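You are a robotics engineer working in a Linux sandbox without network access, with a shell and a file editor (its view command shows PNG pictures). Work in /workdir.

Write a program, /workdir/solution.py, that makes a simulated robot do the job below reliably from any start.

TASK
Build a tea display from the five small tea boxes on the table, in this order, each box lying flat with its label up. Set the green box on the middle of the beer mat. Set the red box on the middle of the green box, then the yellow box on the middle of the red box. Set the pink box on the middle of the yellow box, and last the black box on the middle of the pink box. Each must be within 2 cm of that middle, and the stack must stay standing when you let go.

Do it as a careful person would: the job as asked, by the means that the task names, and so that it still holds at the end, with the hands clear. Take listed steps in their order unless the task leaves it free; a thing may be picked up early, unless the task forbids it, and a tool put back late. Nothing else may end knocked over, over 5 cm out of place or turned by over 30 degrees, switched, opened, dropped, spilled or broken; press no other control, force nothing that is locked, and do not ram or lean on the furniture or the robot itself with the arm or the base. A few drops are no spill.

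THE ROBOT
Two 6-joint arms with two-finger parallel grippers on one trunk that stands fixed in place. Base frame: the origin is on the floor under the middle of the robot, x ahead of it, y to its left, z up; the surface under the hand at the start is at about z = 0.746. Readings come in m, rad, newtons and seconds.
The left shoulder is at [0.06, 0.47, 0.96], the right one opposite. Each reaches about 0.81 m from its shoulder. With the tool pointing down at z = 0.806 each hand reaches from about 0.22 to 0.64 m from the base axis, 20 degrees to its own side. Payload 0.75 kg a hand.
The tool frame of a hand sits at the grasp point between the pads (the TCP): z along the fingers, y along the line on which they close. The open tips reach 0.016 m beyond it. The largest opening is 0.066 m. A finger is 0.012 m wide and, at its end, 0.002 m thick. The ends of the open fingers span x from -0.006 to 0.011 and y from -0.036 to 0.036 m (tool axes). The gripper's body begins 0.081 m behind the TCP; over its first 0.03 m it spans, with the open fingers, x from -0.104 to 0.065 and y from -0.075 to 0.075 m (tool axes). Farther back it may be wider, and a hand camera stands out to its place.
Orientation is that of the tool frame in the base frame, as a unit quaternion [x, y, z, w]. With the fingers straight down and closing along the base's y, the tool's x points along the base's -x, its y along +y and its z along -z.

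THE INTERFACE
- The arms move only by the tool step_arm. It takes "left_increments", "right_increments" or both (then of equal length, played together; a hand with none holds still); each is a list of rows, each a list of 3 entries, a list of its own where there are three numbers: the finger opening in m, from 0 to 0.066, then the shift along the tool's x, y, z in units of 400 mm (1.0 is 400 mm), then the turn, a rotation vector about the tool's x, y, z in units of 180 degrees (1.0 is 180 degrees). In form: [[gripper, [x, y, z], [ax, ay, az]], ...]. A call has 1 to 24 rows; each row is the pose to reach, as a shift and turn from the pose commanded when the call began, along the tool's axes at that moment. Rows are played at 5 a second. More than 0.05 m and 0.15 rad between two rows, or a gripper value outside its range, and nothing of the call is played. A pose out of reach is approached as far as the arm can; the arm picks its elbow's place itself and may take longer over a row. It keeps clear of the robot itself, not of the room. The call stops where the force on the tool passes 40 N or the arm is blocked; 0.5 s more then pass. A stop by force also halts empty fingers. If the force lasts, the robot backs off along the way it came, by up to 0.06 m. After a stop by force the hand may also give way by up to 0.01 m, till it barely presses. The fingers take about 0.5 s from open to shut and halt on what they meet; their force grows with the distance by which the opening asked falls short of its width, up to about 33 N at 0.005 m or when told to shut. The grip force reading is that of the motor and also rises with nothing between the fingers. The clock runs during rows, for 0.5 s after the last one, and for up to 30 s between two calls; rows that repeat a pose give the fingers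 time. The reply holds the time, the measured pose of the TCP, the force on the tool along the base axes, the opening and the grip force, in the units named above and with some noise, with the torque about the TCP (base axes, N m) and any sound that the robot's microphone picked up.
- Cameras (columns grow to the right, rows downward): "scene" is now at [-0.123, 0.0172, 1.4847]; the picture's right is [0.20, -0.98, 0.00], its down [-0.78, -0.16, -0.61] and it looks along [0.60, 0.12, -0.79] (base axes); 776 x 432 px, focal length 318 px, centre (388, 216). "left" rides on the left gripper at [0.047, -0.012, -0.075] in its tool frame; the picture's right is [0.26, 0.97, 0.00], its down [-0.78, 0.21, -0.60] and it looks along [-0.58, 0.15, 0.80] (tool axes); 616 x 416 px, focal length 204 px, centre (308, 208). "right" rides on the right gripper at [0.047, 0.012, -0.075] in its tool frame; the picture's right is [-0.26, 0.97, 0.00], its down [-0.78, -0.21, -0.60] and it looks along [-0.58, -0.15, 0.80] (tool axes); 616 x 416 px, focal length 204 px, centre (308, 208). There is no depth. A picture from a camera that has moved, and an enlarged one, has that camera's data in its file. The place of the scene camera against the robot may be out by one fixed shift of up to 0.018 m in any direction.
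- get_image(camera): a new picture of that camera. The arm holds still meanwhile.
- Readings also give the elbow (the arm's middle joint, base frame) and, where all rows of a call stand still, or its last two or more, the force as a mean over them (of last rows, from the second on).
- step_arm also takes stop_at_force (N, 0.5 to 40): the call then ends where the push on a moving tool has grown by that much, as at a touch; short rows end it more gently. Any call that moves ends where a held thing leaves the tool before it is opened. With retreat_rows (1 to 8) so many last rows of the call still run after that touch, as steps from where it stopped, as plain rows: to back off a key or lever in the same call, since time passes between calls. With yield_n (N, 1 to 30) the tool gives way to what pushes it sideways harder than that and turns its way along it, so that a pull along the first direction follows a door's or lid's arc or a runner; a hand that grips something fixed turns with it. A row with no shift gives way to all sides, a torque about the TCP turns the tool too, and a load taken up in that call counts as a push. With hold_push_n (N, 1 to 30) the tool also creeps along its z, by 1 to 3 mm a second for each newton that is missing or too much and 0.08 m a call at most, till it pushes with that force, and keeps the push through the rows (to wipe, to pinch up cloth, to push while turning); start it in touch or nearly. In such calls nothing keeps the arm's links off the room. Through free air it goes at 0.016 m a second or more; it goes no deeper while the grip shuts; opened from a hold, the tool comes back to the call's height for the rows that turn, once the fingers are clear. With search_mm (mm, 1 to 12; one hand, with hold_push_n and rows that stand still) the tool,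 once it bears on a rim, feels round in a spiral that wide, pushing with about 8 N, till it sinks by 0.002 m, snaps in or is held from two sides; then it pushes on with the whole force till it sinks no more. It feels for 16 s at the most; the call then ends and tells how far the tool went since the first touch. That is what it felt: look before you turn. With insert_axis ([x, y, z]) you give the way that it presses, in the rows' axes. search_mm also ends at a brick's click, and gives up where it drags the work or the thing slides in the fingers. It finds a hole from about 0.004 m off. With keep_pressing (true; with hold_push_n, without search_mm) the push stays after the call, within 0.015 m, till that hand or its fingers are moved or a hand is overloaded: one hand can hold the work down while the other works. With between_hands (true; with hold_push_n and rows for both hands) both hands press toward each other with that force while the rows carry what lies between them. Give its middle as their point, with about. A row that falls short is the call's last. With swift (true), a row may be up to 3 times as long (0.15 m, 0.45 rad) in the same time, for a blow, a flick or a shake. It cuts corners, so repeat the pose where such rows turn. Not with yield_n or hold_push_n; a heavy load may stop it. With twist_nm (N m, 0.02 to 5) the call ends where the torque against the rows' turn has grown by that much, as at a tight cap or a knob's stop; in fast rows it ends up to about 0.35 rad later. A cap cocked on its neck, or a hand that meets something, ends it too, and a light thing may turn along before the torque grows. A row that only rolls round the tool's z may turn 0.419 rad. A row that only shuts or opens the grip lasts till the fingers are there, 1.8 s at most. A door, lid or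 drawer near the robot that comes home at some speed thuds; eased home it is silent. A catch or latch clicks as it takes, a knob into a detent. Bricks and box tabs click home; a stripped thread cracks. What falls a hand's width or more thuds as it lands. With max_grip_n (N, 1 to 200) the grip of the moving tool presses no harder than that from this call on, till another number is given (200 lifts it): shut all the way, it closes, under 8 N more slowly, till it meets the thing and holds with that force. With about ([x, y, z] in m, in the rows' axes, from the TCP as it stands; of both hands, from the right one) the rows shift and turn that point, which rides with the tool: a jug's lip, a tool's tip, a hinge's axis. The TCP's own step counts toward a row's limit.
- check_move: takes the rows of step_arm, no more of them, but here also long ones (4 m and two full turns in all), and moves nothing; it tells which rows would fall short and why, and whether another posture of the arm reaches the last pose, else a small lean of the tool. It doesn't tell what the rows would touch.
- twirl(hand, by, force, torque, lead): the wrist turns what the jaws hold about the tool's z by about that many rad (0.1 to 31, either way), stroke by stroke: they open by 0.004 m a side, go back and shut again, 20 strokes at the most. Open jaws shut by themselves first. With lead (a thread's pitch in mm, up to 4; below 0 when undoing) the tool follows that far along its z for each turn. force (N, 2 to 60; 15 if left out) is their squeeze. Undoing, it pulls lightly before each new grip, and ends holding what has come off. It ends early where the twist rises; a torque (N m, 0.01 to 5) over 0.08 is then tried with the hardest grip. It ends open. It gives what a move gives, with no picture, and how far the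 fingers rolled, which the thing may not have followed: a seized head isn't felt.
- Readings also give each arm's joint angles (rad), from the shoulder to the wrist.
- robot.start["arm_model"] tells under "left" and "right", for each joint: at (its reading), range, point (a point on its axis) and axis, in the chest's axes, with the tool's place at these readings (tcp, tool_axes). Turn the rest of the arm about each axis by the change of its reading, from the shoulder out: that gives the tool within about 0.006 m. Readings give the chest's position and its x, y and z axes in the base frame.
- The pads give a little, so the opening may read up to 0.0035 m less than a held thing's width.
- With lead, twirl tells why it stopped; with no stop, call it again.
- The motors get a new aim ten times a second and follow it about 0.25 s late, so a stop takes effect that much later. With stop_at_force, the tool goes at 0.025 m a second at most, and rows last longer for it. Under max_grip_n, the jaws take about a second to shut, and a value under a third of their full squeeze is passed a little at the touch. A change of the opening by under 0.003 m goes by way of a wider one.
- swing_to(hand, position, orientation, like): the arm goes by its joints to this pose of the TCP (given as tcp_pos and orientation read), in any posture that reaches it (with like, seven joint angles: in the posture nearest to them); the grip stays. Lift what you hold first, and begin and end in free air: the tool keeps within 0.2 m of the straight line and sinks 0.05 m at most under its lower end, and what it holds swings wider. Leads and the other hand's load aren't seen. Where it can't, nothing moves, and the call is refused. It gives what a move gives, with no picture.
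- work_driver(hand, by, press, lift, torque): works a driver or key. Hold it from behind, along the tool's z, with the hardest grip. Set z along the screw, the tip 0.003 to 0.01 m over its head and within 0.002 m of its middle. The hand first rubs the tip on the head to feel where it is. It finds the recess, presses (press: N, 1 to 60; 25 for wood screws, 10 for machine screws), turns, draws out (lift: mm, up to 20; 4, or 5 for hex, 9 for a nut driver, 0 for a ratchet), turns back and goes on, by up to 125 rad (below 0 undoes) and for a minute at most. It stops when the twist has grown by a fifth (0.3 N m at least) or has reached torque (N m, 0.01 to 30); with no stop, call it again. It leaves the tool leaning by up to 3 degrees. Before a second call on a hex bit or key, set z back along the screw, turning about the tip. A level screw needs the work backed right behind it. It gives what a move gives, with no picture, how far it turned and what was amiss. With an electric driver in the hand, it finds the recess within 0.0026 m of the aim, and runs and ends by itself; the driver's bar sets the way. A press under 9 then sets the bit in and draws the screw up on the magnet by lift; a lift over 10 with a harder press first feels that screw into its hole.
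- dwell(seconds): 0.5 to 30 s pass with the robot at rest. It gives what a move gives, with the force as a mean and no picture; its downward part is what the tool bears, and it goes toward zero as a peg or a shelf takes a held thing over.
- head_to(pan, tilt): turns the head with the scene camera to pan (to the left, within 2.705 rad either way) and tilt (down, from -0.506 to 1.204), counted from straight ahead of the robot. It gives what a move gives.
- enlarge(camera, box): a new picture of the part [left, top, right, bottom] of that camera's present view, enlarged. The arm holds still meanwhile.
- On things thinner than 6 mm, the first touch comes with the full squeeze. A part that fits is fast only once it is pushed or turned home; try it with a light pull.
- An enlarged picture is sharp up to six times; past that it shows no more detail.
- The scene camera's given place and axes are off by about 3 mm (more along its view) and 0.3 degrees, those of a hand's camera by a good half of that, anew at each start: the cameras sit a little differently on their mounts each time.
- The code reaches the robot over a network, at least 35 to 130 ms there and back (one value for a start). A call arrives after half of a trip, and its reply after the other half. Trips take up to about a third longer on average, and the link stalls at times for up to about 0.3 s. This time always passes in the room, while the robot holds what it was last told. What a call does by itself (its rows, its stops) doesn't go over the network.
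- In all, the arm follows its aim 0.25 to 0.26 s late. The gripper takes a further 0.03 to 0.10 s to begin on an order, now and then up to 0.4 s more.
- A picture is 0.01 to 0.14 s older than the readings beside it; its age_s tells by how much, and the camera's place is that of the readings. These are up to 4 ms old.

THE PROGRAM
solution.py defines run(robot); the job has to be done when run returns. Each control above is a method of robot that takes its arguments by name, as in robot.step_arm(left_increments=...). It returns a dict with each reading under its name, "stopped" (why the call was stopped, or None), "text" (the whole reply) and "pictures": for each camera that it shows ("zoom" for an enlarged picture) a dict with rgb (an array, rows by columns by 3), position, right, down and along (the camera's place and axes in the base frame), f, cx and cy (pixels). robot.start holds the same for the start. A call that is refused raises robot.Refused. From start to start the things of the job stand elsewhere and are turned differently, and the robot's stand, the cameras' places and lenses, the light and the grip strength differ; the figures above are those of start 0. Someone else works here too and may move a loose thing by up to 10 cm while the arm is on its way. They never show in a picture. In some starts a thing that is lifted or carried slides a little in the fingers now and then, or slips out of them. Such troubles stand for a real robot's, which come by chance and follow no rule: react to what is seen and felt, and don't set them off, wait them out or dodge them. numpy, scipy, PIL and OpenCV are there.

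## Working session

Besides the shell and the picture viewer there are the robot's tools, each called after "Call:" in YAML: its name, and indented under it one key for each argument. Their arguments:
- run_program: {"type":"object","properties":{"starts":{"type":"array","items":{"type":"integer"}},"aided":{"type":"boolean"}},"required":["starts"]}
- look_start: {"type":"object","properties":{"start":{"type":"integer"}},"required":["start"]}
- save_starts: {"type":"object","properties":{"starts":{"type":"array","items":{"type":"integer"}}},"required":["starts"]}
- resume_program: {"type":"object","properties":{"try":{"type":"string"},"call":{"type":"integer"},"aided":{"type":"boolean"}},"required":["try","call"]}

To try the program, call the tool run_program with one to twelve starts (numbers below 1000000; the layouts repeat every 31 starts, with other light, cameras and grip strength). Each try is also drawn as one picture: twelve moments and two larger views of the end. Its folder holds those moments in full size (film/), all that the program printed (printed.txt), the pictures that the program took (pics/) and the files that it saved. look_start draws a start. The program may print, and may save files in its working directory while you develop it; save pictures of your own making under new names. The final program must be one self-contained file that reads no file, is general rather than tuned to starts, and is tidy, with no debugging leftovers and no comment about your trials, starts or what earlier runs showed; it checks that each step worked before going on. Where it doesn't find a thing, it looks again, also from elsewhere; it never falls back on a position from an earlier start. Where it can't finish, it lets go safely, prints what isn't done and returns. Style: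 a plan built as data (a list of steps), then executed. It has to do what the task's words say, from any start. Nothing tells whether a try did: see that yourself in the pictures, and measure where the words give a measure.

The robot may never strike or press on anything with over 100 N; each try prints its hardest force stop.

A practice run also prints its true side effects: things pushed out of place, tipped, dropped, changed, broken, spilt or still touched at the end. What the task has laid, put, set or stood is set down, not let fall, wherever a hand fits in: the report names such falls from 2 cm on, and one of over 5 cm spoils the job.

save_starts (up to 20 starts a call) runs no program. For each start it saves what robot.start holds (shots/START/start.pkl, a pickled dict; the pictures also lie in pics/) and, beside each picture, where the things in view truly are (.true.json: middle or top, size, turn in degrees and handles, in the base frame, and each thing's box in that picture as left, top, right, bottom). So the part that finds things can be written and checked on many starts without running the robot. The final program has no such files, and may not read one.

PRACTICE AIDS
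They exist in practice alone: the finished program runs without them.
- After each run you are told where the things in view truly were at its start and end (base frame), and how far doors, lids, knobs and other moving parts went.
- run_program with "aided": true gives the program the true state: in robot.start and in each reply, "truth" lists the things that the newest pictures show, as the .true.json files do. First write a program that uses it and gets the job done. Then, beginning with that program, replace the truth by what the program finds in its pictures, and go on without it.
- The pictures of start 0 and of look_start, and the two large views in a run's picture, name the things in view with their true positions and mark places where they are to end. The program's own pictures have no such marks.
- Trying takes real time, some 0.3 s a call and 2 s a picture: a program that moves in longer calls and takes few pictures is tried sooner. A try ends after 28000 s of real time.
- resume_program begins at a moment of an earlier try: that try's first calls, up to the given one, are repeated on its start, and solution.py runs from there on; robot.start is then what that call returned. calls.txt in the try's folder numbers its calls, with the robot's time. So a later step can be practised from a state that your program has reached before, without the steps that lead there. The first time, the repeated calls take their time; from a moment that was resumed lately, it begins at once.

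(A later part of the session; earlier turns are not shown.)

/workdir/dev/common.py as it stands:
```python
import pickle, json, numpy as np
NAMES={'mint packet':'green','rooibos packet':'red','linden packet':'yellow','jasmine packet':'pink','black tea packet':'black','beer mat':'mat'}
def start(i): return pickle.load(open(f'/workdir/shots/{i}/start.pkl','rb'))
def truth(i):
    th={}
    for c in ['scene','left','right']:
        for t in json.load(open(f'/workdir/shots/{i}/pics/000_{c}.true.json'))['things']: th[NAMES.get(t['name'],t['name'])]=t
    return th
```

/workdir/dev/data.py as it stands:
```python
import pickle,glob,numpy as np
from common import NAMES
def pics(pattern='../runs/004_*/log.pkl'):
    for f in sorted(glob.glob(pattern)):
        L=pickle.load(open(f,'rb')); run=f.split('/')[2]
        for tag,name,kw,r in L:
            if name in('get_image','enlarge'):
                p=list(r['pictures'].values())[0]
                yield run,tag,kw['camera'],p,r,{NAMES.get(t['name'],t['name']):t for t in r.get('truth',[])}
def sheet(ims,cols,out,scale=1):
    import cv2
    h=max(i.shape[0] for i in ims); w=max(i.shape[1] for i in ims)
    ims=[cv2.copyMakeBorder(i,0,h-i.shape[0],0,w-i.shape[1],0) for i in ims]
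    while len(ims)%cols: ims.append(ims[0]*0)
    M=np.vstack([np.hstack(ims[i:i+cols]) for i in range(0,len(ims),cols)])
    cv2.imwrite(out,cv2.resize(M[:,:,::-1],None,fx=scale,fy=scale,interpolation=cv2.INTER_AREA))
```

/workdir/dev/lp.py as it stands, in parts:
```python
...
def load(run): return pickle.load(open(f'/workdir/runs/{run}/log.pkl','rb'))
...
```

```bash
cd /workdir/dev && cat p5_plan.py p6_job.py
```

```text
# ---------------------------------------------------------------- choosing a move

# Carry: take a box at grip, bring it along way, let go at release over onto
# (None for the bare table).  Slide: draw a box along by a fingertip.
Carry = namedtuple("Carry", "arm box grip way release onto")
Slide = namedtuple("Slide", "arm box start end")

LEANS = np.arange(0, 46, 7.5) * DEG
JOINT_RANGES = np.array([(-2.0, -1.6, 0.72, -2.0, 0.25, -2.9), (2.0, 1.2, 2.75, 2.0, 2.1, 2.9)])
EASY_REACH = 0.57
TRAVEL_Z = 0.96
SHUT = 0.004
EXTRA_CARRY, EXTRA_SLIDE = 4.0, 3.0  # what one more move costs, in units of effort

# The hand and a held box as balls: x, y, z and radius.
FINGER_BALLS = np.array([(4, 2, 11, 5), (2, 6, -3, 9), (1, 9, -18, 14), (0, 14, -35, 20), (0, 14, -55, 25)]) / 1000
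BODY_BALLS = np.array([(x, y, -98, 24) for x in (-15, 15) for y in (-55, -20, 20, 55)]
                      + [(55, -12, -83, 17), (55, 12, -83, 17), (-80, 0, -105, 30), (-50, 0, -110, 30),
                         (0, 0, -135, 40), (0, 0, -170, 40), (0, 0, -200, 40)]) / 1000
BOX_BALLS = np.array([(x, y, 0, 14) for x in (-19, 0, 19) for y in (-24, 0, 24)]) / 1000
BOX_SOLE = np.array([(x, y, -1) for x in np.linspace(-1, 1, 5) for y in np.linspace(-1, 1, 5)]) * BOX_HALF


def ahead(heading):
    return np.array([np.cos(heading), np.sin(heading), 0])


def lean_of(tool):
    return np.arcsin(tool[2, 0] * -1)


def grip_pose(middle, heading, lean):
    """The tool's pose on a lying box whose long sides run along the heading."""
    return pose(tool_axes(heading, lean), middle + 0.009 * UP - 0.014 * lean * ahead(heading))


def hover_pose(tool):
    """Short of a pose, with what lies there in the middle of the hand's picture."""
    back = UP - tool[:3, 2]
    return shifted(tool, 0.09 * back / norm(back))


def lookout_poses(arm, release):
    """Beside a stack, where the hand's camera sees it past the box in the hand."""
    across = release[:3, 1]
    forward = np.cross(across, UP)
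    return [shifted(release, 0.035 * UP + 0.1 * side * across
                    + (0.015 + side * arm.mount[1, 3] - 0.05 * lean_of(release)) * forward) for side in (-1, 1)]


def raised(arm, tool, height):
    """The pose lifted to a height, and drawn in as far as the reach demands."""
    if height <= tool[2, 3]:
        return tool
    tool = shifted(tool, (height - tool[2, 3]) * UP)
    wrist = tool[:3, 3] - arm.offset - HAND * tool[:3, 2] - SHOULDERS[arm.side]
    spare = np.sqrt(EASY_REACH ** 2 - wrist[2] ** 2) / norm(wrist[:2]) - 1
    return shifted(tool, min(spare, 0) * wrist * (1, 1, 0))


class Planner:
    """Chooses the next move for one box, by the effort of the poses that it takes."""

    def __init__(self, table, arms, box, without=None):
        self.table, self.arms, self.box, self.thing = table, arms, box, table.things[box]
        solids = table.clutter + [Solid(thing, half_size(name)) for name, thing in table.things.items()
                                  if name not in (box, without)]
        self.to_solids = np.array([inv(solid.pose)[:3] for solid in solids])
        self.halves = np.array([solid.half for solid in solids])

    def gaps(self, points):
        """The distance of each point from the nearest other thing."""
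        local = points @ self.to_solids[:, :, :3].transpose(0, 2, 1) + self.to_solids[:, None, :, 3]
        return norm(np.maximum(abs(local) - self.halves[:, None], 0), axis=2).min(axis=0)

    def room(self, thing):
        return self.gaps(apply(thing, BOX_SOLE)).min()

    def effort(self, arm, tool, opening=OPEN, held=None):
        """Grows as the arm nears its limits or other things; infinite past them."""
        joints = arm.joints_at(tool)
        if (joints < JOINT_RANGES[0]).any() or (joints > JOINT_RANGES[1]).any():
            return np.inf
        balls = np.vstack([(FINGER_BALLS + (0, opening / 2, 0, 0)) * (1, side, 1, 1) for side in (-1, 1)] + [BODY_BALLS])
        wrist, elbow = tool[:3, 3] - HAND * tool[:3, 2], links(arm.side, joints)[0]
        points = [apply(tool, balls[:, :3]), wrist + np.outer((0.2, 0.4, 0.6), elbow - wrist)]
        radii, cost = [balls[:, 3], [0.04] * 3], 0
        if held is not None:
            points.append(apply(tool @ held, BOX_BALLS[:, :3]))
            radii.append(BOX_BALLS[:, 3] + 0.008)
            cost = ramp(self.table.depth_inside(tool[:3, 3]), 0.04, 0)
        points = np.vstack(points)
        gaps = np.minimum(self.gaps(points), points[:, 2] - TABLE_Z) - np.concatenate(radii)
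        if gaps.min() < 0:
            return np.inf
        return cost + 2 * ramp(joints[2], 1.0, 0.72) ** 2 + ramp(joints[4], 0.5, 0.25) + (ramp(gaps, 0.018, 0) ** 2).sum() / 2

    def visit(self, arm, tool, opening=OPEN):
        """The effort of coming down to a pose from the travelling height."""
        cost = self.effort(arm, tool, opening)
        if cost == np.inf:
            return cost
        hover = hover_pose(tool)
        way = (hover, between(hover, raised(arm, hover, TRAVEL_Z), 0.5))
        return cost + max(self.effort(arm, step) for step in way) / 2 + lean_of(tool) ** 2 / 2

    def grips(self, middle, headings, extra=lambda arm, tool: 0):
        """For each arm and lean that serves, the effort and pose of its best grip."""
        found = {}
        for arm, lean in itertools.product(self.arms, LEANS):
            outward = bearing(middle - SHOULDERS[arm.side])
            for heading in headings(outward):
                askew = abs(wrap(heading - outward))
                tool = grip_pose(middle, heading, lean)
                cost = self.visit(arm, tool) + askew ** 2 / 4 if askew < 2 else np.inf
                cost += extra(arm, tool) if cost < np.inf else 0
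                if cost < found.get((arm, lean), (np.inf,))[0]:
                    found[arm, lean] = cost, tool
        return found

    def picks(self, thing):
        return self.grips(thing[:3, 3], lambda outward: yaw_of(thing) + np.array([-0.5, 0.5]) * np.pi)

    def lookout(self, arm, release):
        held = inv(grip_pose(np.zeros(3), 0, lean_of(release))) @ pose(rot_z(np.pi / 2))
        return min(((self.effort(arm, tool, held=held), tool) for tool in lookout_poses(arm, release)), key=first)

    def places(self, onto):
        base = self.table.things[onto]
        middle = np.append(base[:2, 3], top_of(onto, base) + BOX_HALF[2])
        return self.grips(middle, lambda outward: outward + np.array([0, -0.5, 0.5, -1, 1]),
                          lambda arm, tool: self.lookout(arm, tool)[0] / 2)

    def way(self, arm, grip, end):
        """The lowest clear way for the box in the hand, or None."""
        held, lifted = inv(grip) @ self.thing, shifted(grip, 0.028 * UP)
        for height in grip[2, 3] + np.arange(0.028, 0.2, 0.025):
            way = [lifted, raised(arm, lifted, height), raised(arm, end, height), end]
            if all(self.effort(arm, tool, held=held) < np.inf for tool in stepped(way[1:], 0.02, 0.2)):
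                return way
        return None

    def carry(self, picks, places, onto=None):
        """The effort and move of the easiest carry between such grips."""
        for cost, (arm, lean) in sorted(((picks[key][0] + places[key][0], key) for key in picks if key in places), key=first):
            grip, release = picks[arm, lean][1], places[arm, lean][1]
            way = self.way(arm, grip, self.lookout(arm, release)[1] if onto else shifted(release, 0.035 * UP))
            if way:
                return cost, Carry(arm, self.box, grip, way, release, onto)
        return np.inf, None

    def stopover(self, picks, places, shunned=()):
        """The easiest carry to a free spot from which the box can go on to places."""
        options, spots = [], CELLS[::6, ::6][self.table.inside[::6, ::6] > 0.05]
        for middle in spots[self.gaps(spots) > 0.055] + BOX_HALF[2] * UP:
            if any(apart(pose(place=middle), place) < 0.17 for place in shunned):
                continue
            for yaw in np.arange(0, 180, 30) * DEG:
                spot = pose(rot_z(yaw), middle)
                grips = self.picks(spot)
                onward = (cheapest(grips, places) if places else least(grips)) + 2 * ramp(self.room(spot), 0.05, 0.01)
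                onward += ramp(self.table.depth_inside(middle), 0.1, 0.05) + 2 * apart(spot, self.thing)
                options.append((cheapest(picks, grips) + onward, onward, grips))
        for total, onward, grips in sorted(options, key=first)[:12]:
            cost, move = self.carry(picks, grips) if total < np.inf else (total, None)
            if move:
                return cost + onward + EXTRA_CARRY, move
        return np.inf, None

    def strokes(self, shift):
        """The ways to draw the box along by a fingertip on its top, with their efforts."""
        for arm, lean, swerve in itertools.product(self.arms, np.arange(0, 53, 13) * DEG, (0, -0.6, 0.6, -1.2, 1.2)):
            axes = tool_axes(bearing(self.thing[:3, 3] - SHOULDERS[arm.side]) + swerve, lean)
            spot = self.thing[:3, 3] + BOX_HALF[2] * UP + 0.012 * shift / norm(shift)
            start = pose(axes, spot - axes @ (0.008, 0, 0.016))
            cost = self.visit(arm, start, SHUT) + swerve ** 2 / 4
            if cost < np.inf:
                cost += max(self.effort(arm, shifted(start, share * shift), SHUT) for share in (0.5, 1)) / 2
                yield cost, Slide(arm, self.box, start, shifted(start, shift))

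    def slide(self, places):
        """The easiest slide after which the box can be taken."""
        options, edge = [], min(0.04, self.table.depth_inside(self.thing[:3, 3]))
        room = min(0.012, self.room(self.thing) - 0.001)
        for heading in np.arange(0, 360, 20) * DEG:
            for length in np.arange(0.01, 0.2, 0.01):
                spot = shifted(self.thing, length * ahead(heading))
                if self.room(spot) < room or self.table.depth_inside(spot[:3, 3]) < edge:
                    break
                if length > 0.025 and round(100 * length) % 2:
                    grips = self.picks(spot)
                    onward = min(cheapest(grips, places), least(grips) + least(places) + EXTRA_CARRY + 2)
                    options.append((onward + 12 * length + ramp(self.room(spot), 0.03, 0), length * ahead(heading)))
        moves = [(onward + cost / 2 + EXTRA_SLIDE, move) for onward, shift in sorted(options, key=first)[:6]
                 for cost, move in self.strokes(shift)]
        return min(moves, key=first, default=(np.inf, None))

    def toward(self, onto):
        """A move that puts the box onto a thing or makes that possible, or None."""
        picks, places = self.picks(self.thing), self.places(onto)
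        options = [self.carry(picks, places, onto)]
        if places and options[0][0] > least(places) + EXTRA_SLIDE + 1 and self.thing[2, 3] < TABLE_Z + 0.02:
            options.append(self.slide(places))
        if min(options, key=first)[0] > least(picks) + least(places) + EXTRA_CARRY + 1:
            options.append(self.stopover(picks, places))
        return min(options, key=first)[1]

    def aside(self, shunned):
        """A move that takes the box to the bare table, away from some places, or None."""
        return self.stopover(self.picks(self.thing), None, shunned)[1]


def choose_move(table, arms, step):
    """The next move for a step, after clearing away any box that hinders it."""
    places = [table.things[step.box], table.things[step.onto]]
    loads = [box for name in step for box in table.loads(name) if box != step.box]
    if loads:
        while table.loads(loads[0]):
            loads = table.loads(loads[0])
        return Planner(table, arms, loads[0]).aside(places[1:])
    move = Planner(table, arms, step.box).toward(step.onto)
    later = [box for box in BOXES[BOXES.index(step.box) + 1:] if box in table.things]
    for box in sorted(later, key=lambda box: apart(table.things[box], places[0])):
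        if move is None and Planner(table, arms, step.box, without=box).toward(step.onto):
            move = Planner(table, arms, box).aside(places[:1] + [table.things[box]])
    return move


def first(items):
    return items[0]


def least(grips):
    return min(map(first, grips.values()), default=np.inf)


def cheapest(picks, places):
    return min((picks[key][0] + places[key][0] for key in picks if key in places), default=np.inf)
# ---------------------------------------------------------------- making a move

PARKS = {"left": pose(tool_axes(0, 0), (0.3, 0.52, 1.05)), "right": pose(tool_axes(0, 0), (0.3, -0.52, 1.05))}
HAND_SLACK = [0.01, 0.01, 0.01, 0.04, 0.04, 0.1]
STRAIGHTEST = 0.6  # past this elbow angle, friction reads as a blow
MOST_MOVES = 45


def sight(arm, view, name, thing):
    """Corrects the arm's idea of its place by a known thing; tells by how much."""
    fit = find_level(view, name, thing[:3, 3], 0.04, yaw_of(thing) + np.arange(-12, 13, 6) * DEG, HAND_SLACK)
    if fit is None:
        raise Trouble(f"{name} is not where it was")
    arm.learn(thing @ inv(fit.pose) @ arm.tool)
    return apart(fit.pose, thing)


def check_reach(arm, tool):
    if arm.joints_at(tool)[2] < STRAIGHTEST:
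        raise Trouble(f"it is too far for the {arm.side} arm")


def approach(arm, box, thing, tool, height):
    """Brings the open hand to a height over a pose, till two looks at the box agree."""
    hover = hover_pose(tool)
    arm.move(raised(arm, hover, TRAVEL_Z), speed=FAST)
    arm.move(hover, speed=CARRY)
    known = arm.twist, arm.offset
    try:
        sight(arm, arm.view(), box, thing)
        check_reach(arm, tool)
        offset = arm.offset
        arm.move(shifted(tool, (height + 0.01) * UP))
        sight(arm, arm.view(), box, thing)
        for _ in range(4):
            if norm(arm.offset - offset) > 0.012:
                break
            arm.move(shifted(tool, height * UP))
            if sight(arm, arm.view(), box, thing) < 0.002:
                return
        raise Trouble(f"{box} does not lie still")
    except Trouble:
        arm.twist, arm.offset = known
        raise


def take(arm, box, thing, grip):
    approach(arm, box, thing, grip, 0.029)
    arm.settle(shifted(grip, 0.027 * UP), (0.003, 0.0007, 0.003))
    for height in (0.014, 0):
        arm.move(shifted(grip, height * UP))
        if arm.tool[2, 3] - grip[2, 3] - height > 0.0055:
            raise Trouble(f"a finger came down on {box}")
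    arm.set_fingers(0)
    if not arm.holds:
        raise Trouble(f"the fingers did not close on {box}")


def in_hand(arm, view, box, held):
    """The box's pose in the tool frame, as it may have slid; masks it in the view."""
    if not arm.holds:
        raise Trouble(f"{box} has left the fingers")
    best = Fit(arm.tool @ held, 0.45, 0)
    for size, (x, z, swing) in itertools.product((0, 1, 2), itertools.product((0, -1, 1), repeat=3)):
        if best.share < 0.75 and bool(size) == any((x, z, swing)):
            slip = pose(rot_y(0.15 * size * swing), (0.007 * size * x, 0, 0.007 * size * z))
            fit = fit_outline(view, lambda eye: outline(box, eye), arm.tool @ slip @ held, [0.005] * 3 + [0.07] * 3)
            best = max(best, fit, key=lambda fit: fit.share)
    view.hide(apply(best.pose, corners(BOX_HALF)), 4)
    return inv(arm.tool) @ best.pose


def set_down(arm, release):
    """Lowers the box till it rests, lets go and lifts the fingers off it."""
    arm.move(shifted(release, 0.008 * UP))
    arm.settle(shifted(release, 0.006 * UP), 0.0025)
    for _ in range(2):
        arm.move(shifted(release, -0.003 * UP))
        if arm.tool[2, 3] < release[2, 3] + 0.001:
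            break
    arm.set_fingers(OPEN)


def make_carry(table, move):
    arm, box, thing = move.arm, move.box, table.things[move.box]
    take(arm, box, thing, move.grip)
    held = inv(move.grip) @ thing
    goal = move.release @ held
    try:
        arm.move(move.way[0])
        arm.move(*move.way[1:], speed=CARRY)
        view = arm.view()
        held = in_hand(arm, view, box, held)
        if move.onto:
            sight(arm, view, move.onto, table.things[move.onto])
            check_reach(arm, goal @ inv(held))
            arm.move(shifted(goal @ inv(held), 0.035 * UP), shifted(goal @ inv(held), 0.025 * UP), speed=CARRY / 2)
            view = arm.view()
            held = in_hand(arm, view, box, held)
            fit = refit(view, move.onto, table.things[move.onto], HAND_SLACK)
            if fit.visible > 0.3 and fit.share < 0.3:
                raise Trouble(f"{move.onto} is not where it was")
    except Trouble:
        if arm.holds:
            height = max(tool[2, 3] for tool in move.way)
            arm.move(raised(arm, arm.tool, height), raised(arm, move.way[0], height), move.way[0], speed=CARRY)
            set_down(arm, thing @ inv(in_hand(arm, arm.view(), box, held)))
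        raise
    set_down(arm, goal @ inv(held))
    table.things[box] = goal


def make_slide(table, move):
    arm, box = move.arm, move.box
    approach(arm, box, table.things[box], move.start, 0.012)
    arm.set_fingers(SHUT)
    arm.settle(shifted(move.start, 0.005 * UP), 0.003)
    arm.move(shifted(move.start, -0.005 * UP))
    arm.move(shifted(move.end, -0.005 * UP))
    table.things[box] = shifted(table.things[box], move.end[:3, 3] - move.start[:3, 3])


def withdraw(arm):
    """Opens the hand and takes it up and out of the head camera's sight."""
    if arm.opening == 0:
        arm.set_fingers(OPEN)
    for _ in range(3):
        try:
            if arm.tool[2, 3] < TRAVEL_Z - 0.02:
                clear = shifted(arm.tool, 0.035 * UP)
                arm.move(clear)
                arm.opening = OPEN
                arm.move(raised(arm, clear, max(TRAVEL_Z, clear[2, 3] + 0.02)), speed=CARRY)
            break
        except Trouble as trouble:
            print(trouble)
    arm.swing(PARKS[arm.side])


def run(robot):
    arms, table = [Arm(robot, side) for side in SHOULDERS], Table(robot)
    for arm in arms:
        arm.swing(PARKS[arm.side])
    for moves in itertools.count():
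        table.survey()
        undone = list(itertools.dropwhile(table.is_done, PLAN))
        if not undone or moves == MOST_MOVES or set(undone[0]) & set(table.missing):
            break
        move = choose_move(table, arms, undone[0])
        if move is None:
            break
        try:
            (make_slide if isinstance(move, Slide) else make_carry)(table, move)
        except Trouble as trouble:
            print(f"Trying again: {trouble}")
        withdraw(move.arm)
    for step in undone:
        print(f"Not done: {step.box} onto {step.onto}")
    if not undone:
        print("The display stands.")
```

```bash
cd /workdir/dev && cat devlog.py build.py lp.py tv.py simplan.py; ls /workdir/runs /workdir/runs/007_start5 | head -60
```

```text
# ---- development harness (never part of the final file)
import pickle as _pickle, time as _time, traceback as _tb
_LOG = []
_TXT = open('dev.txt', 'w')
np.set_printoptions(suppress=True, precision=4, linewidth=200)
NAMES={'mint packet':'green','rooibos packet':'red','linden packet':'yellow','jasmine packet':'pink','black tea packet':'black','beer mat':'mat'}
TRUTH = {}
def say(*a):
    print('[%d]' % len(_LOG), *a, file=_TXT, flush=True)
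class _Spy:
    def __init__(s, robot):
        s._r = robot; s.last = robot.start; s.start = robot.start; s.Refused = robot.Refused
        _LOG.append(('start', {}, robot.start)); s.note(robot.start)
    def note(s, r):
        for t in r.get('truth') or []:
            TRUTH[NAMES.get(t['name'], t['name'])] = t
    def __getattr__(s, name):
        def call(**kw):
            r = getattr(s._r, name)(**kw)
            _LOG.append((name, kw, r)); s.note(r)
            if 'left_tcp_pos' in r: s.last = r
            if r.get('stopped'): say('STOPPED', name, r['stopped'])
            return r
        return call
def tpose(n):
    t = TRUTH[n]; return pose(rot_z(t['yaw'] * DEG), t['centre'])
def show(T):
    return '(%.4f %.4f %.4f) yaw %.1f tilt %.1f' % (*T[:3, 3], yaw_of(T) / DEG, np.arccos(min(1, abs(T[2, 2]))) / DEG)
def diff(a, b):
    d = inv(a) @ b
    return 'mm %s deg %s' % (np.round(d[:3, 3] * 1e3, 1), np.round(turn_of(d) / DEG, 1))
_move = Arm.move
def _lmove(s, *goals, **kw):
    try: _move(s, *goals, **kw)
    finally:
        j = joints_for(s.side, s.reading)
        say('  move', s.side[0], 't %.1f' % s.robot.last['time'], np.round(goals[-1][:3, 3], 3), 'err', diff(goals[-1], s.tool), 'dz %.1f' % ((s.tool[2, 3] - goals[-1][2, 3]) * 1e3), 'elbow %.2f' % j[2], 'lag', np.round((j - joints_for(s.side, s.aim)) * 1e3).astype(int), 'F', np.round(s.robot.last[s.side + '_wrist_force']).astype(int), 'w', s.width)
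Arm.move = _lmove
def _wrap(name, after):
    f = globals().get(name)
    if f is None: return
    def g(*a, **k):
        r = f(*a, **k); after(r, *a, **k); return r
    globals()[name] = g
_fl = find_level
def find_level(view, name, middle, radius, yaws, slack):
    f = _fl(view, name, middle, radius, yaws, slack)
    if slack is HAND_SLACK: say('   sight', name, None if f is None else 'share %.2f vis %.2f' % (f.share, f.visible) + ' off %s tilt %.1f' % (np.round((f.pose[:3, 3] - middle) * 1e3, 1), np.arccos(min(1, f.pose[2, 2])) / DEG))
    return f
_wrap('in_hand', lambda r, arm, view, box, held: say('   in hand', box, diff(held, r)))
def _chosen(m, table, arms, step):
    if m is None: say('NO MOVE', step); return
    if isinstance(m, Slide): say('SLIDE', m.box, m.arm.side, 'lean %.0f' % (lean_of(m.start) / DEG), np.round(m.end[:3, 3] - m.start[:3, 3], 3))
    else: say('CARRY', m.box, m.arm.side, 'lean %.0f' % (lean_of(m.grip) / DEG), 'onto', m.onto, np.round(m.release[:3, 3], 3), 'heights', [round(float(t[2, 3]), 3) for t in m.way])
_wrap('choose_move', _chosen)
_survey = Table.survey
def _lsurvey(s, *a):
    _survey(s, *a)
    say('SURVEY missing', s.missing, ' | '.join(n[:3] + ' ' + show(t) for n, t in s.things.items()))
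    if TRUTH: say(' TRUTH', ' | '.join(n[:3] + ' ' + show(tpose(n)) for n in s.things if n in TRUTH))
    _STATES.append((len(_LOG), dict(s.things), s.inside, s.clutter))
Table.survey = _lsurvey
_STATES = []
_print = print
def print(*a, **k):
    _print(*a, **k)
    if 'file' not in k: _print('[%d] PRINT' % len(_LOG), *a, file=_TXT, flush=True)
_run = run
def run(robot):
    try: _run(_Spy(robot))
    except Exception:
        say(_tb.format_exc()); print(_tb.format_exc()[-600:])
    finally: _pickle.dump(_LOG, open('log.pkl', 'wb')); _pickle.dump([(a,b,c,[tuple(x) for x in d]) for a,b,c,d in _STATES], open('states.pkl', 'wb'))
import sys,ast
parts=['p1_base.py','p2_vision.py','p2b_top.py','p3_arm.py','p4_table.py','p5_plan.py','p6_job.py']
s='\n\n\n'.join(open('/workdir/dev/'+p).read().strip('\n') for p in parts)+'\n'
if 'dev' in sys.argv: s+=open('/workdir/dev/devlog.py').read()
ast.parse(s); open('/workdir/solution.py','w').write(s); print(len(s.splitlines()),'lines')
import pickle,sys,cv2,numpy as np
from data import sheet
def load(run): return pickle.load(open(f'/workdir/runs/{run}/log.pkl','rb'))
if __name__=='__main__':
    L=load(sys.argv[1]); ims=[]
    for k in map(int,sys.argv[2:]):
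        im=list(L[k-1][2]['pictures'].values())[0]['rgb'].copy(); cv2.putText(im,str(k),(5,20),0,.7,(255,255,0),2); ims.append(im)
    sheet(ims,3,'a.png',.85)
from data import *
import time
exec(open('p1_base.py').read()); exec(open('p2_vision.py').read())
from fing2 import MOUNT
np.set_printoptions(suppress=True,precision=2,linewidth=200)
def draw(v,fit,name,im=None,col=(0,255,255)):
    im=v.rgb.astype(np.uint8).copy() if im is None else im
    if fit is not None:
        T=fit.pose if hasattr(fit,'pose') else fit
        o=outline(name,apply(inv(T),v.camera[:3,3]))
        for u in v.project(apply(T,o.points)): cv2.circle(im,tuple(np.round(np.clip(u,-1e4,1e4)*16).astype(int)),14,col,-1,cv2.LINE_AA,4)
    return im
def tpose(t): return pose(rot_z(t['yaw']*DEG),t['centre'])
if __name__=='__main__':
  ims=[]
  for run,tag,cam,c,r,T in pics():
    if tag not in('things','table'): continue
    v=View(c); im=None; t0=time.time(); E=[]
    for n in BOXES+['mat']:
        f=find_level(v,n,np.array([.55,0,TABLE_Z+half_size(n)[2]]),.45,np.arange(0,90 if n=='mat' else 180,15)*DEG,[.02,.02,1e-4,1e-3,1e-3,.3])
        if f is None: print('MISS',run,tag,n); continue
        im=draw(v,f,n,im); E.append([*(f.pose[:2,3]-T[n]['centre'][:2])*1e3,wrap(yaw_of(f.pose)/DEG-T[n]['yaw'],90 if n=='mat' else 180),f.share])
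    E=np.array(E); print(run,tag,round(time.time()-t0,2),'mean',E.mean(0),'std',E.std(0),'share',E[:,3])
    if tag=='things': ims.append(im)
  sheet(ims[:6],2,'a.png')
import sys,time,numpy as np
for f in ('p1_base.py','p2_vision.py','p2b_top.py','p3_arm.py','p4_table.py','p5_plan.py'): exec(open(f).read())
from common import start,truth
class R: pass
def world(i):
    r=R(); r.start=start(i); T=truth(i); tb=Table(r)
    tb.things={n:pose(rot_z(T[n]['yaw']*DEG),T[n]['centre']) for n in BOXES+['mat']}
    among=hull_mask(cell_of(np.vstack([apply(t,corners(half_size(n))) for n,t in tb.things.items()])))
    tb.inside=ndimage.distance_transform_edt(ndimage.distance_transform_edt(~among)*CELL<.03)*CELL
    tb.clutter=[Solid(pose(rot_z(t['yaw']*DEG),(*t['centre'][:2],TABLE_Z)),np.array([.05,.035,.15] if 'menu' in n else [.025,.025,.09])) for n,t in T.items() if n not in tb.things]
    return tb,[Arm(r,s) for s in SHOULDERS]
def sim(i,rng=None):
    tb,arms=world(i); out=[]; t0=time.time(); tm=0
    who=None if rng is None else rng.choice(BOXES+['mat'])
    for k in range(25):
        todo=[s for s in PLAN if not tb.is_done(s)]
        if not todo: break
        s=todo[0]
        if who in s:
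            P=Planner(tb,arms,who) if who!='mat' else None
            for _ in range(100):
                c=shifted(tb.things[who],rng.uniform(.06,.1)*ahead(rng.uniform(0,7)))
                if tb.depth_inside(c[:3,3])>0.01 and min(apart(c,t) for n,t in tb.things.items() if n!=who)>.1: tb.things[who]=c; out.append('~'+who); break
            who=None
        t1=time.time(); m=choose_move(tb,arms,s); tm=max(tm,time.time()-t1)
        if m is None: out.append('STUCK '+s.box+str(np.round(tb.things[s.box][:2,3],2))+str(np.round(tb.things['mat'][:2,3],2))); break
        s=Step(m.box,None)
        if isinstance(m,Slide):
            d=m.end[:3,3]-m.start[:3,3]; tb.things[s.box]=shifted(tb.things[s.box],.9*d); out.append('%s:S%s%d(%.2f)'%(s.box[0],m.arm.side[0],100*norm(d)+.5,m.arm.joints_at(m.start)[2]))
        else:
            tb.things[s.box]=m.release@inv(m.grip)@tb.things[s.box]
            out.append('%s:%s%s%d(%.2f,%.2f)'%(s.box[0],'C' if m.onto else 'T',m.arm.side[0],lean_of(m.grip)/DEG+.5,m.arm.joints_at(m.grip)[2],m.arm.joints_at(m.release)[2]))
    print(i,'%.1f/%.1f'%(tm,time.time()-t0),' '.join(out),flush=True)
if __name__=='__main__':
    for i in range(31): sim(i,np.random.default_rng(i+100*int(sys.argv[1])) if len(sys.argv)>1 else None)
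/workdir/runs:
003_start0
004_start1
004_start11
004_start17
004_start20
004_start27
004_start3
004_start30
004_start4
004_start5
004_start8
005_start0
006_start0
007_start0
007_start1
007_start5

/workdir/runs/007_start5:
calls.txt
dev.txt
film
film.png
log.pkl
pics
printed.txt
solution.py
states.pkl
```

```bash
cd /workdir/dev && python3 - <<'E'
import pickle,cv2,numpy as np
from data import sheet
from lp import load
ims=[]
for run,ks in (('007_start0',(58,105,127)),('007_start5',(163,191,217))):
    L=load(run)
    for k in ks:
        im=list(L[k-1][2]['pictures'].values())[0]['rgb'].copy(); cv2.putText(im,str(k),(5,20),0,.7,(255,255,0),2); ims.append(im)
    del L
sheet(ims,3,'a.png',.85)
E
grep -v "^\[[0-9]*\]   move" ../runs/007_start5/dev.txt | head -120 | cut -c1-400
```

```text
[6] SURVEY missing [] gre (0.6545 -0.1206 0.7600) yaw 15.2 tilt 0.0 | red (0.6660 0.2167 0.7600) yaw 134.9 tilt 0.0 | yel (0.4419 -0.2281 0.7600) yaw 158.1 tilt 0.0 | pin (0.4773 0.2043 0.7600) yaw 96.7 tilt 0.0 | bla (0.4118 0.0428 0.7600) yaw 141.6 tilt 0.0 | mat (0.6647 0.1046 0.7475) yaw -2.3 tilt 0.0
[6]  TRUTH gre (0.6390 -0.1260 0.7600) yaw -165.0 tilt 0.0 | red (0.6490 0.2050 0.7600) yaw -46.0 tilt 0.0 | yel (0.4310 -0.2320 0.7600) yaw 158.0 tilt 0.0 | pin (0.4640 0.1920 0.7600) yaw 97.0 tilt 0.0 | bla (0.4010 0.0340 0.7600) yaw -38.0 tilt 0.0 | mat (0.6490 0.0950 0.7470) yaw 177.0 tilt 0.0
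[6] SLIDE green right lean 39 [-0.13   0.109  0.   ]
[9]    sight green share 0.94 vis 0.73 off [-20.3  -9.8  -4.3] tilt 0.8
[11]    sight green share 0.88 vis 0.99 off [ 7.6 -1.1 -2.3] tilt 1.7
[13]    sight green share 0.92 vis 0.99 off [-0.3  0.9  0.4] tilt 0.8
[22] SURVEY missing [] gre (0.5202 -0.0031 0.7600) yaw 16.7 tilt 0.0 | red (0.6659 0.2167 0.7600) yaw 134.7 tilt 0.0 | yel (0.4417 -0.2281 0.7600) yaw 157.8 tilt 0.0 | pin (0.4771 0.2039 0.7600) yaw 96.2 tilt 0.0 | bla (0.4117 0.0428 0.7600) yaw 142.1 tilt 0.0 | mat (0.6645 0.1052 0.7475) yaw -3.7 tilt 0.0
[22]  TRUTH gre (0.5070 -0.0110 0.7600) yaw -163.0 tilt 0.0 | red (0.6490 0.2050 0.7600) yaw -46.0 tilt 0.0 | yel (0.4310 -0.2320 0.7600) yaw 158.0 tilt 0.0 | pin (0.4640 0.1920 0.7600) yaw 97.0 tilt 0.0 | bla (0.4010 0.0340 0.7600) yaw -38.0 tilt 0.0 | mat (0.6490 0.0950 0.7470) yaw 177.0 tilt 0.0
[22] CARRY green left lean 38 onto mat [0.657 0.11  0.772] heights [0.797, 0.797, 0.807, 0.807]
[25]    sight green share 1.00 vis 0.95 off [-14.4  -3.8  -2.9] tilt 0.5
[27]    sight green share 0.94 vis 1.00 off [ 0.9 -0.7 -0.3] tilt 0.1
[29]    sight green share 0.94 vis 1.00 off [ 0.6 -0.6 -0.4] tilt 0.2
[38]    in hand green mm [ 0.3 -1.3  2.4] deg [-0.5  0.3  0.2]
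[38]    sight mat share 0.90 vis 0.84 off [-1.6  7.1 -1.2] tilt 2.0
[40]    in hand green mm [ 0.  -0.2 -0. ] deg [ 0.3 -0.   0.3]
[48] SURVEY missing [] gre (0.6656 0.1062 0.7630) yaw 58.1 tilt 0.0 | red (0.6659 0.2167 0.7600) yaw 134.7 tilt 0.0 | yel (0.4417 -0.2281 0.7600) yaw 157.8 tilt 0.0 | pin (0.4771 0.2040 0.7600) yaw 96.3 tilt 0.0 | bla (0.4117 0.0428 0.7600) yaw 141.9 tilt 0.0 | mat (0.6635 0.1031 0.7475) yaw -3.1 tilt 0.0
[48]  TRUTH gre (0.6500 0.0970 0.7630) yaw -122.0 tilt 0.0 | red (0.6490 0.2050 0.7600) yaw -46.0 tilt 0.0 | yel (0.4310 -0.2320 0.7600) yaw 158.0 tilt 0.0 | pin (0.4640 0.1920 0.7600) yaw 97.0 tilt 0.0 | bla (0.4010 0.0340 0.7600) yaw -38.0 tilt 0.0 | mat (0.6500 0.0940 0.7470) yaw 177.0 tilt 0.0
[48] SLIDE red left lean 26 [-0.07  0.    0.  ]
[51]    sight red share 0.91 vis 1.00 off [-5.8 -6.9  1. ] tilt 0.5
[53]    sight red share 0.98 vis 0.99 off [ 2.   0.7 -0.1] tilt 0.5
[55]    sight red share 0.98 vis 0.95 off [ 0.  -0.1  0.1] tilt 0.1
[63] SURVEY missing [] gre (0.6656 0.1062 0.7630) yaw 58.0 tilt 0.0 | red (0.6132 0.2146 0.7600) yaw 134.4 tilt 0.0 | yel (0.4417 -0.2281 0.7600) yaw 157.8 tilt 0.0 | pin (0.4771 0.2039 0.7600) yaw 96.2 tilt 0.0 | bla (0.4117 0.0428 0.7600) yaw 141.9 tilt 0.0 | mat (0.6634 0.1037 0.7475) yaw -4.5 tilt 0.0
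[63]  TRUTH gre (0.6500 0.0970 0.7630) yaw -122.0 tilt 0.0 | red (0.5970 0.2030 0.7600) yaw -46.0 tilt 0.0 | yel (0.4310 -0.2320 0.7600) yaw 158.0 tilt 0.0 | pin (0.4640 0.1920 0.7600) yaw 97.0 tilt 0.0 | bla (0.4010 0.0340 0.7600) yaw -38.0 tilt 0.0 | mat (0.6500 0.0940 0.7470) yaw 177.0 tilt 0.0
[63] CARRY red left lean 38 onto green [0.658 0.111 0.8  ] heights [0.797, 0.797, 0.835, 0.835]
[66]    sight red share 0.89 vis 1.00 off [0.1 8.7 2.2] tilt 1.1
[68]    sight red share 0.96 vis 1.00 off [ 0.9 -1.2  0. ] tilt 1.2
[70]    sight red share 0.70 vis 1.00 off [0.3 0.4 0.5] tilt 0.6
[76]    in hand red mm [ 0. -0. -0.] deg [ 0.  0. -0.]
[76]    sight green share 0.83 vis 0.87 off [-5.1 -6.1 -0.4] tilt 1.9
[78]    in hand red mm [ 0.  0. -0.] deg [0. 0. 0.]
[85] SURVEY missing [] gre (0.6653 0.1059 0.7630) yaw 57.9 tilt 0.0 | red (0.6625 0.1013 0.7910) yaw 59.6 tilt 0.0 | yel (0.4416 -0.2280 0.7600) yaw 157.7 tilt 0.0 | pin (0.4771 0.2040 0.7600) yaw 96.3 tilt 0.0 | bla (0.4117 0.0428 0.7600) yaw 141.9 tilt 0.0 | mat (0.6633 0.1029 0.7475) yaw -3.0 tilt 0.0
[85]  TRUTH gre (0.6500 0.0970 0.7620) yaw -122.0 tilt 0.0 | red (0.6460 0.0920 0.7900) yaw -120.0 tilt 0.0 | yel (0.4310 -0.2320 0.7600) yaw 158.0 tilt 0.0 | pin (0.4640 0.1920 0.7600) yaw 97.0 tilt 0.0 | bla (0.4010 0.0340 0.7600) yaw -38.0 tilt 0.0 | mat (0.6500 0.0940 0.7470) yaw 177.0 tilt 0.0
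[85] SLIDE yellow right lean -0 [-0.075  0.13   0.   ]
[88]    sight yellow share 0.95 vis 1.00 off [-2.7  5.3  5.7] tilt 0.9
[90]    sight yellow share 0.94 vis 0.99 off [ 0.7 -0.3 -0.9] tilt 0.4
[92]    sight yellow share 0.94 vis 0.95 off [0.1 0.1 0.2] tilt 0.1
[101] SURVEY missing [] gre (0.6654 0.1060 0.7630) yaw 58.0 tilt 0.0 | red (0.6625 0.1013 0.7910) yaw 59.7 tilt 0.0 | yel (0.3665 -0.0945 0.7600) yaw 157.5 tilt 0.0 | pin (0.4771 0.2039 0.7600) yaw 96.3 tilt 0.0 | bla (0.4117 0.0428 0.7600) yaw 141.8 tilt 0.0 | mat (0.6638 0.1029 0.7475) yaw -3.1 tilt 0.0
[101]  TRUTH gre (0.6500 0.0970 0.7620) yaw -122.0 tilt 0.0 | red (0.6460 0.0920 0.7900) yaw -120.0 tilt 0.0 | yel (0.3570 -0.1010 0.7600) yaw 158.0 tilt 0.0 | pin (0.4640 0.1920 0.7600) yaw 97.0 tilt 0.0 | bla (0.4010 0.0340 0.7600) yaw -38.0 tilt 0.0 | mat (0.6500 0.0940 0.7470) yaw 177.0 tilt 0.0
[101] CARRY yellow left lean 38 onto red [0.655 0.106 0.828] heights [0.797, 0.797, 0.863, 0.863]
[104]    sight yellow share 0.86 vis 1.00 off [2.9 5.5 5.7] tilt 1.2
[106]    sight yellow share 0.99 vis 1.00 off [ 1.3  0.3 -0.5] tilt 1.2
[108]    sight yellow share 0.99 vis 1.00 off [-0.2 -0.5  0.4] tilt 0.3
[116]    in hand yellow mm [-0.1  1.7 -0.9] deg [ 1.  -0.7  0.2]
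[116]    sight red share 0.99 vis 0.82 off [-6.3 -4.1 -9. ] tilt 1.4
[118]    in hand yellow mm [ 0.1  0.  -3.1] deg [-2.4  0.4 -0.1]
[125] SURVEY missing [] gre (0.6656 0.1056 0.7630) yaw 57.9 tilt 0.0 | red (0.6626 0.1006 0.7910) yaw 59.6 tilt 0.0 | yel (0.6593 0.0986 0.8190) yaw -121.7 tilt 0.0 | pin (0.4771 0.2039 0.7600) yaw 96.5 tilt 0.0 | bla (0.4117 0.0429 0.7600) yaw 141.9 tilt 0.0 | mat (0.6640 0.1027 0.7475) yaw -3.3 tilt 0.0
[125]  TRUTH gre (0.6500 0.0960 0.7620) yaw -122.0 tilt 0.0 | red (0.6470 0.0910 0.7900) yaw -120.0 tilt 0.0 | yel (0.6430 0.0890 0.8180) yaw -121.0 tilt 0.0 | pin (0.4640 0.1920 0.7600) yaw 97.0 tilt 0.0 | bla (0.4010 0.0340 0.7600) yaw -38.0 tilt 0.0 | mat (0.6500 0.0940 0.7470) yaw 177.0 tilt 0.0
[125] CARRY pink left lean 38 onto yellow [0.651 0.103 0.856] heights [0.797, 0.797, 0.891, 0.891]
[128]    sight pink share 0.91 vis 1.00 off [11.9 13.4  6.2] tilt 1.5
[130]    sight pink share 0.98 vis 0.98 off [ 1.  -2.4  0.8] tilt 1.5
[132]    sight pink share 0.99 vis 1.00 off [-0.1  0.1  0. ] tilt 0.4
[138]    in hand pink mm [ 0.2 -0.9 -2. ] deg [2.6 0.2 0.3]
[138]    sight yellow share 0.92 vis 0.79 off [-19.4  -5.4  -1.2] tilt 1.7
[140]    in hand pink mm [-0. -0.  0.] deg [-0.3 -0.1  0.1]
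[148] SURVEY missing [] gre (0.6656 0.1056 0.7630) yaw 57.9 tilt 0.0 | red (0.6627 0.1004 0.7910) yaw 59.7 tilt 0.0 | yel (0.6593 0.0983 0.8190) yaw -121.5 tilt 0.0 | pin (0.6540 0.0962 0.8470) yaw 58.5 tilt 0.0 | bla (0.4117 0.0428 0.7600) yaw 141.9 tilt 0.0 | mat (0.6640 0.1027 0.7475) yaw -3.1 tilt 0.0
[148]  TRUTH gre (0.6500 0.0960 0.7620) yaw -122.0 tilt 0.0 | red (0.6470 0.0910 0.7900) yaw -120.0 tilt 0.0 | yel (0.6430 0.0890 0.8180) yaw -121.0 tilt 0.0 | pin (0.6370 0.0870 0.8460) yaw 59.0 tilt 0.0 | bla (0.4010 0.0340 0.7600) yaw -38.0 tilt 0.0 | mat (0.6500 0.0940 0.7470) yaw 177.0 tilt 0.0
[148] CARRY black left lean 38 onto pink [0.646 0.101 0.884] heights [0.797, 0.847, 0.919, 0.919]
[152]    sight black share 0.82 vis 1.00 off [ 2.6 -1.2  5.7] tilt 2.2
[154]    sight black share 0.80 vis 1.00 off [ 1.5 -0.1  0.9] tilt 1.0
[156]    sight black share 0.82 vis 1.00 off [-0.  -0.3  0.5] tilt 0.1
[163]    in hand black mm [-0.2  1.7  1.4] deg [ 0.9 -0.4 -0.1]
[163]    sight pink None
[166]    in hand black mm [ 0.2 -0.2 -0.4] deg [-0.8 -0.4 -0.4]
[170] PRINT Trying again: pink is not where it was
[174] SURVEY missing [] gre (0.6656 0.1056 0.7630) yaw 57.8 tilt 0.0 | red (0.6626 0.1005 0.7910) yaw 59.7 tilt 0.0 | yel (0.6592 0.0983 0.8190) yaw -121.6 tilt 0.0 | pin (0.6539 0.0962 0.8470) yaw 58.5 tilt 0.0 | bla (0.4126 0.0417 0.7600) yaw 142.2 tilt 0.0 | mat (0.6639 0.1026 0.7475) yaw -3.0 tilt 0.0
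[174]  TRUTH gre (0.6500 0.0960 0.7620) yaw -122.0 tilt 0.0 | red (0.6470 0.0910 0.7900) yaw -120.0 tilt 0.0 | yel (0.6430 0.0890 0.8180) yaw -121.0 tilt 0.0 | pin (0.6370 0.0870 0.8460) yaw 59.0 tilt 0.0 | bla (0.4020 0.0330 0.7600) yaw -38.0 tilt 0.0 | mat (0.6500 0.0940 0.7470) yaw 177.0 tilt 0.0
[174] CARRY black left lean 38 onto pink [0.646 0.101 0.884] heights [0.797, 0.847, 0.919, 0.919]
[178]    sight black share 0.81 vis 1.00 off [-0.6  0.5 -1. ] tilt 0.1
[180]    sight black share 0.79 vis 1.00 off [ 0.5 -0.1  0.7] tilt 0.2
[182]    sight black share 0.78 vis 1.00 off [-0.1 -0.3  0.4] tilt 0.1
[191]    in hand black mm [-0.2  1.2 -8.3] deg [-5.9  0.1  0.4]
[191]    sight pink None
[194]    in hand black mm [-0.3 -0.1 -0.3] deg [-1.1 -0.3  0.8]
[198] PRINT Trying again: pink is not where it was
[202] SURVEY missing [] gre (0.6656 0.1056 0.7630) yaw 57.8 tilt 0.0 | red (0.6627 0.1005 0.7910) yaw 59.6 tilt 0.0 | yel (0.6592 0.0983 0.8190) yaw -121.6 tilt 0.0 | pin (0.6551 0.0964 0.8470) yaw 57.0 tilt 0.0 | bla (0.4137 0.0417 0.7600) yaw 141.5 tilt 0.0 | mat (0.6639 0.1027 0.7475) yaw -3.0 tilt 0.0
[202]  TRUTH gre (0.6500 0.0960 0.7620) yaw -122.0 tilt 0.0 | red (0.6470 0.0910 0.7900) yaw -120.0 tilt 0.0 | yel (0.6430 0.0890 0.8180) yaw -121.0 tilt 0.0 | pin (0.6380 0.0870 0.8460) yaw 57.0 tilt 0.0 | bla (0.4030 0.0330 0.7600) yaw -38.0 tilt 0.0 | mat (0.6500 0.0940 0.7470) yaw 177.0 tilt 0.0
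[202] CARRY black left lean 38 onto pink [0.647 0.101 0.884] heights [0.797, 0.847, 0.919, 0.919]
[206]    sight black share 0.82 vis 1.00 off [-0.4  0.5 -1.1] tilt 0.1
[208]    sight black share 0.83 vis 1.00 off [0.7 0.1 0.7] tilt 0.1
[210]    sight black share 0.79 vis 1.00 off [-0.  -0.3  0.1] tilt 0.1
[217]    in hand black mm [-0.2  2.5 -2.1] deg [-2.4 -0.1  0.3]
[217]    sight pink None
[220]    in hand black mm [ 0.2 -0.4 -0.3] deg [-0.9 -0.3 -0.4]
[224] PRINT Trying again: pink is not where it was
[228] SURVEY missing [] gre (0.6656 0.1056 0.7630) yaw 57.8 tilt 0.0 | red (0.6627 0.1005 0.7910) yaw 59.6 tilt 0.0 | yel (0.6592 0.0983 0.8190) yaw -121.6 tilt 0.0 | pin (0.6551 0.0964 0.8470) yaw 57.0 tilt 0.0 | bla (0.4159 0.0406 0.7600) yaw 141.9 tilt 0.0 | mat (0.6639 0.1027 0.7475) yaw -3.0 tilt 0.0
[228]  TRUTH gre (0.6500 0.0960 0.7620) yaw -122.0 tilt 0.0 | red (0.6470 0.0910 0.7900) yaw -120.0 tilt 0.0 | yel (0.6430 0.0890 0.8180) yaw -121.0 tilt 0.0 | pin (0.6380 0.0870 0.8460) yaw 57.0 tilt 0.0 | bla (0.4050 0.0320 0.7600) yaw -38.0 tilt 0.0 | mat (0.6500 0.0940 0.7470) yaw 177.0 tilt 0.0
[228] CARRY black left lean 38 onto pink [0.647 0.101 0.884] heights [0.797, 0.847, 0.919, 0.919]
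[232]    sight black share 0.81 vis 1.00 off [-0.7  0.4 -1. ] tilt 0.1
[234]    sight black share 0.83 vis 1.00 off [ 0.8 -0.3  0.7] tilt 0.1
[236]    sight black share 0.79 vis 1.00 off [-0.3 -0.1 -0.1] tilt 0.0
[243]    in hand black mm [-0.2  2.1  1.8] deg [ 1.  -0.6 -0.4]
[243]    sight pink None
[246]    in hand black mm [ 0.  -0.3 -0.4] deg [-0.8 -0.3 -0.1]
[250] PRINT Trying again: pink is not where it was
[254] SURVEY missing [] gre (0.6656 0.1056 0.7630) yaw 57.8 tilt 0.0 | red (0.6628 0.1005 0.7910) yaw 59.7 tilt 0.0 | yel (0.6593 0.0983 0.8190) yaw -121.7 tilt 0.0 | pin (0.6552 0.0964 0.8470) yaw 57.1 tilt 0.0 | bla (0.4172 0.0402 0.7600) yaw 142.0 tilt 0.0 | mat (0.6638 0.1027 0.7475) yaw -3.1 tilt 0.0
[254]  TRUTH gre (0.6500 0.0960 0.7620) yaw -122.0 tilt 0.0 | red (0.6470 0.0910 0.7900) yaw -120.0 tilt 0.0 | yel (0.6430 0.0890 0.8180) yaw -121.0 tilt 0.0 | pin (0.6380 0.0870 0.8460) yaw 57.0 tilt 0.0 | bla (0.4060 0.0310 0.7600) yaw -38.0 tilt 0.0 | mat (0.6500 0.0940 0.7470) yaw 177.0 tilt 0.0
[254] CARRY black left lean 38 onto pink [0.647 0.101 0.884] heights [0.797, 0.847, 0.919, 0.919]
[258]    sight black share 0.82 vis 1.00 off [-0.3  0.5 -0.6] tilt 0.2
[260]    sight black share 0.82 vis 1.00 off [ 0.9 -0.1  0.8] tilt 0.3
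[262]    sight black share 0.82 vis 1.00 off [ 0.  -0.4  0.3] tilt 0.1
[269]    in hand black mm [-0.3  0.3  1.8] deg [ 1.2 -0.3  0.2]
[269]    sight pink None
[272]    in hand black mm [ 0.  -0.4 -3.4] deg [-3.2  0.1  0.1]
[276] PRINT Trying again: pink is not where it was
[280] SURVEY missing [] gre (0.6656 0.1056 0.7630) yaw 57.8 tilt 0.0 | red (0.6628 0.1004 0.7910) yaw 59.8 tilt 0.0 | yel (0.6593 0.0983 0.8190) yaw -121.7 tilt 0.0 | pin (0.6552 0.0964 0.8470) yaw 57.1 tilt 0.0 | bla (0.4195 0.0397 0.7600) yaw 142.0 tilt 0.0 | mat (0.6638 0.1027 0.7475) yaw -3.2 tilt 0.0
[280]  TRUTH gre (0.6500 0.0960 0.7620) yaw -122.0 tilt 0.0 | red (0.6470 0.0910 0.7900) yaw -120.0 tilt 0.0 | yel (0.6430 0.0890 0.8180) yaw -121.0 tilt 0.0 | pin (0.6380 0.0870 0.8460) yaw 57.0 tilt 0.0 | bla (0.4090 0.0310 0.7600) yaw -38.0 tilt 0.0 | mat (0.6500 0.0940 0.7470) yaw 177.0 tilt 0.0
[280] CARRY black left lean 38 onto pink [0.647 0.101 0.884] heights [0.797, 0.847, 0.919, 0.919]
[284]    sight black share 0.82 vis 1.00 off [-0.6  0.5 -1.4] tilt 0.2
[286]    sight black share 0.82 vis 1.00 off [ 0.4 -0.1  0.7] tilt 0.2
[288]    sight black share 0.83 vis 1.00 off [-0.1 -0.1  0.6] tilt 0.1
[295]    in hand black mm [-0.3  0.7  0.8] deg [ 1.  -0.   0.3]
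[295]    sight pink None
[298]    in hand black mm [ 0.2 -0.3 -0.3] deg [-0.9 -0.3 -0.3]
[302] PRINT Trying again: pink is not where it was
[306] SURVEY missing [] gre (0.6656 0.1056 0.7630) yaw 57.8 tilt 0.0 | red (0.6627 0.1004 0.7910) yaw 59.5 tilt 0.0 | yel (0.6593 0.0983 0.8190) yaw -121.6 tilt 0.0 | pin (0.6552 0.0963 0.8470) yaw 57.1 tilt 0.0 | bla (0.4208 0.0384 0.7600) yaw 142.2 tilt 0.0 | mat (0.6636 0.1026 0.7475) yaw -3.1 tilt 0.0
[306]  TRUTH gre (0.6500 0.0960 0.7620) yaw -122.0 tilt 0.0 | red (0.6470 0.0910 0.7900) yaw -120.0 tilt 0.0 | yel (0.6430 0.0890 0.8180) yaw -121.0 tilt 0.0 | pin (0.6380 0.0870 0.8460) yaw 57.0 tilt 0.0 | bla (0.4100 0.0300 0.7600) yaw -38.0 tilt 0.0 | mat (0.6500 0.0940 0.7470) yaw 177.0 tilt 0.0
[306] CARRY black left lean 38 onto pink [0.647 0.101 0.884] heights [0.797, 0.847, 0.919, 0.919]
[310]    sight black share 0.82 vis 1.00 off [-0.2  0.6 -1.1] tilt 0.2
[312]    sight black share 0.83 vis 1.00 off [ 0.4 -0.1  0.7] tilt 0.2
[314]    sight black share 0.82 vis 1.00 off [ 0.1 -0.5  0.1] tilt 0.1
```

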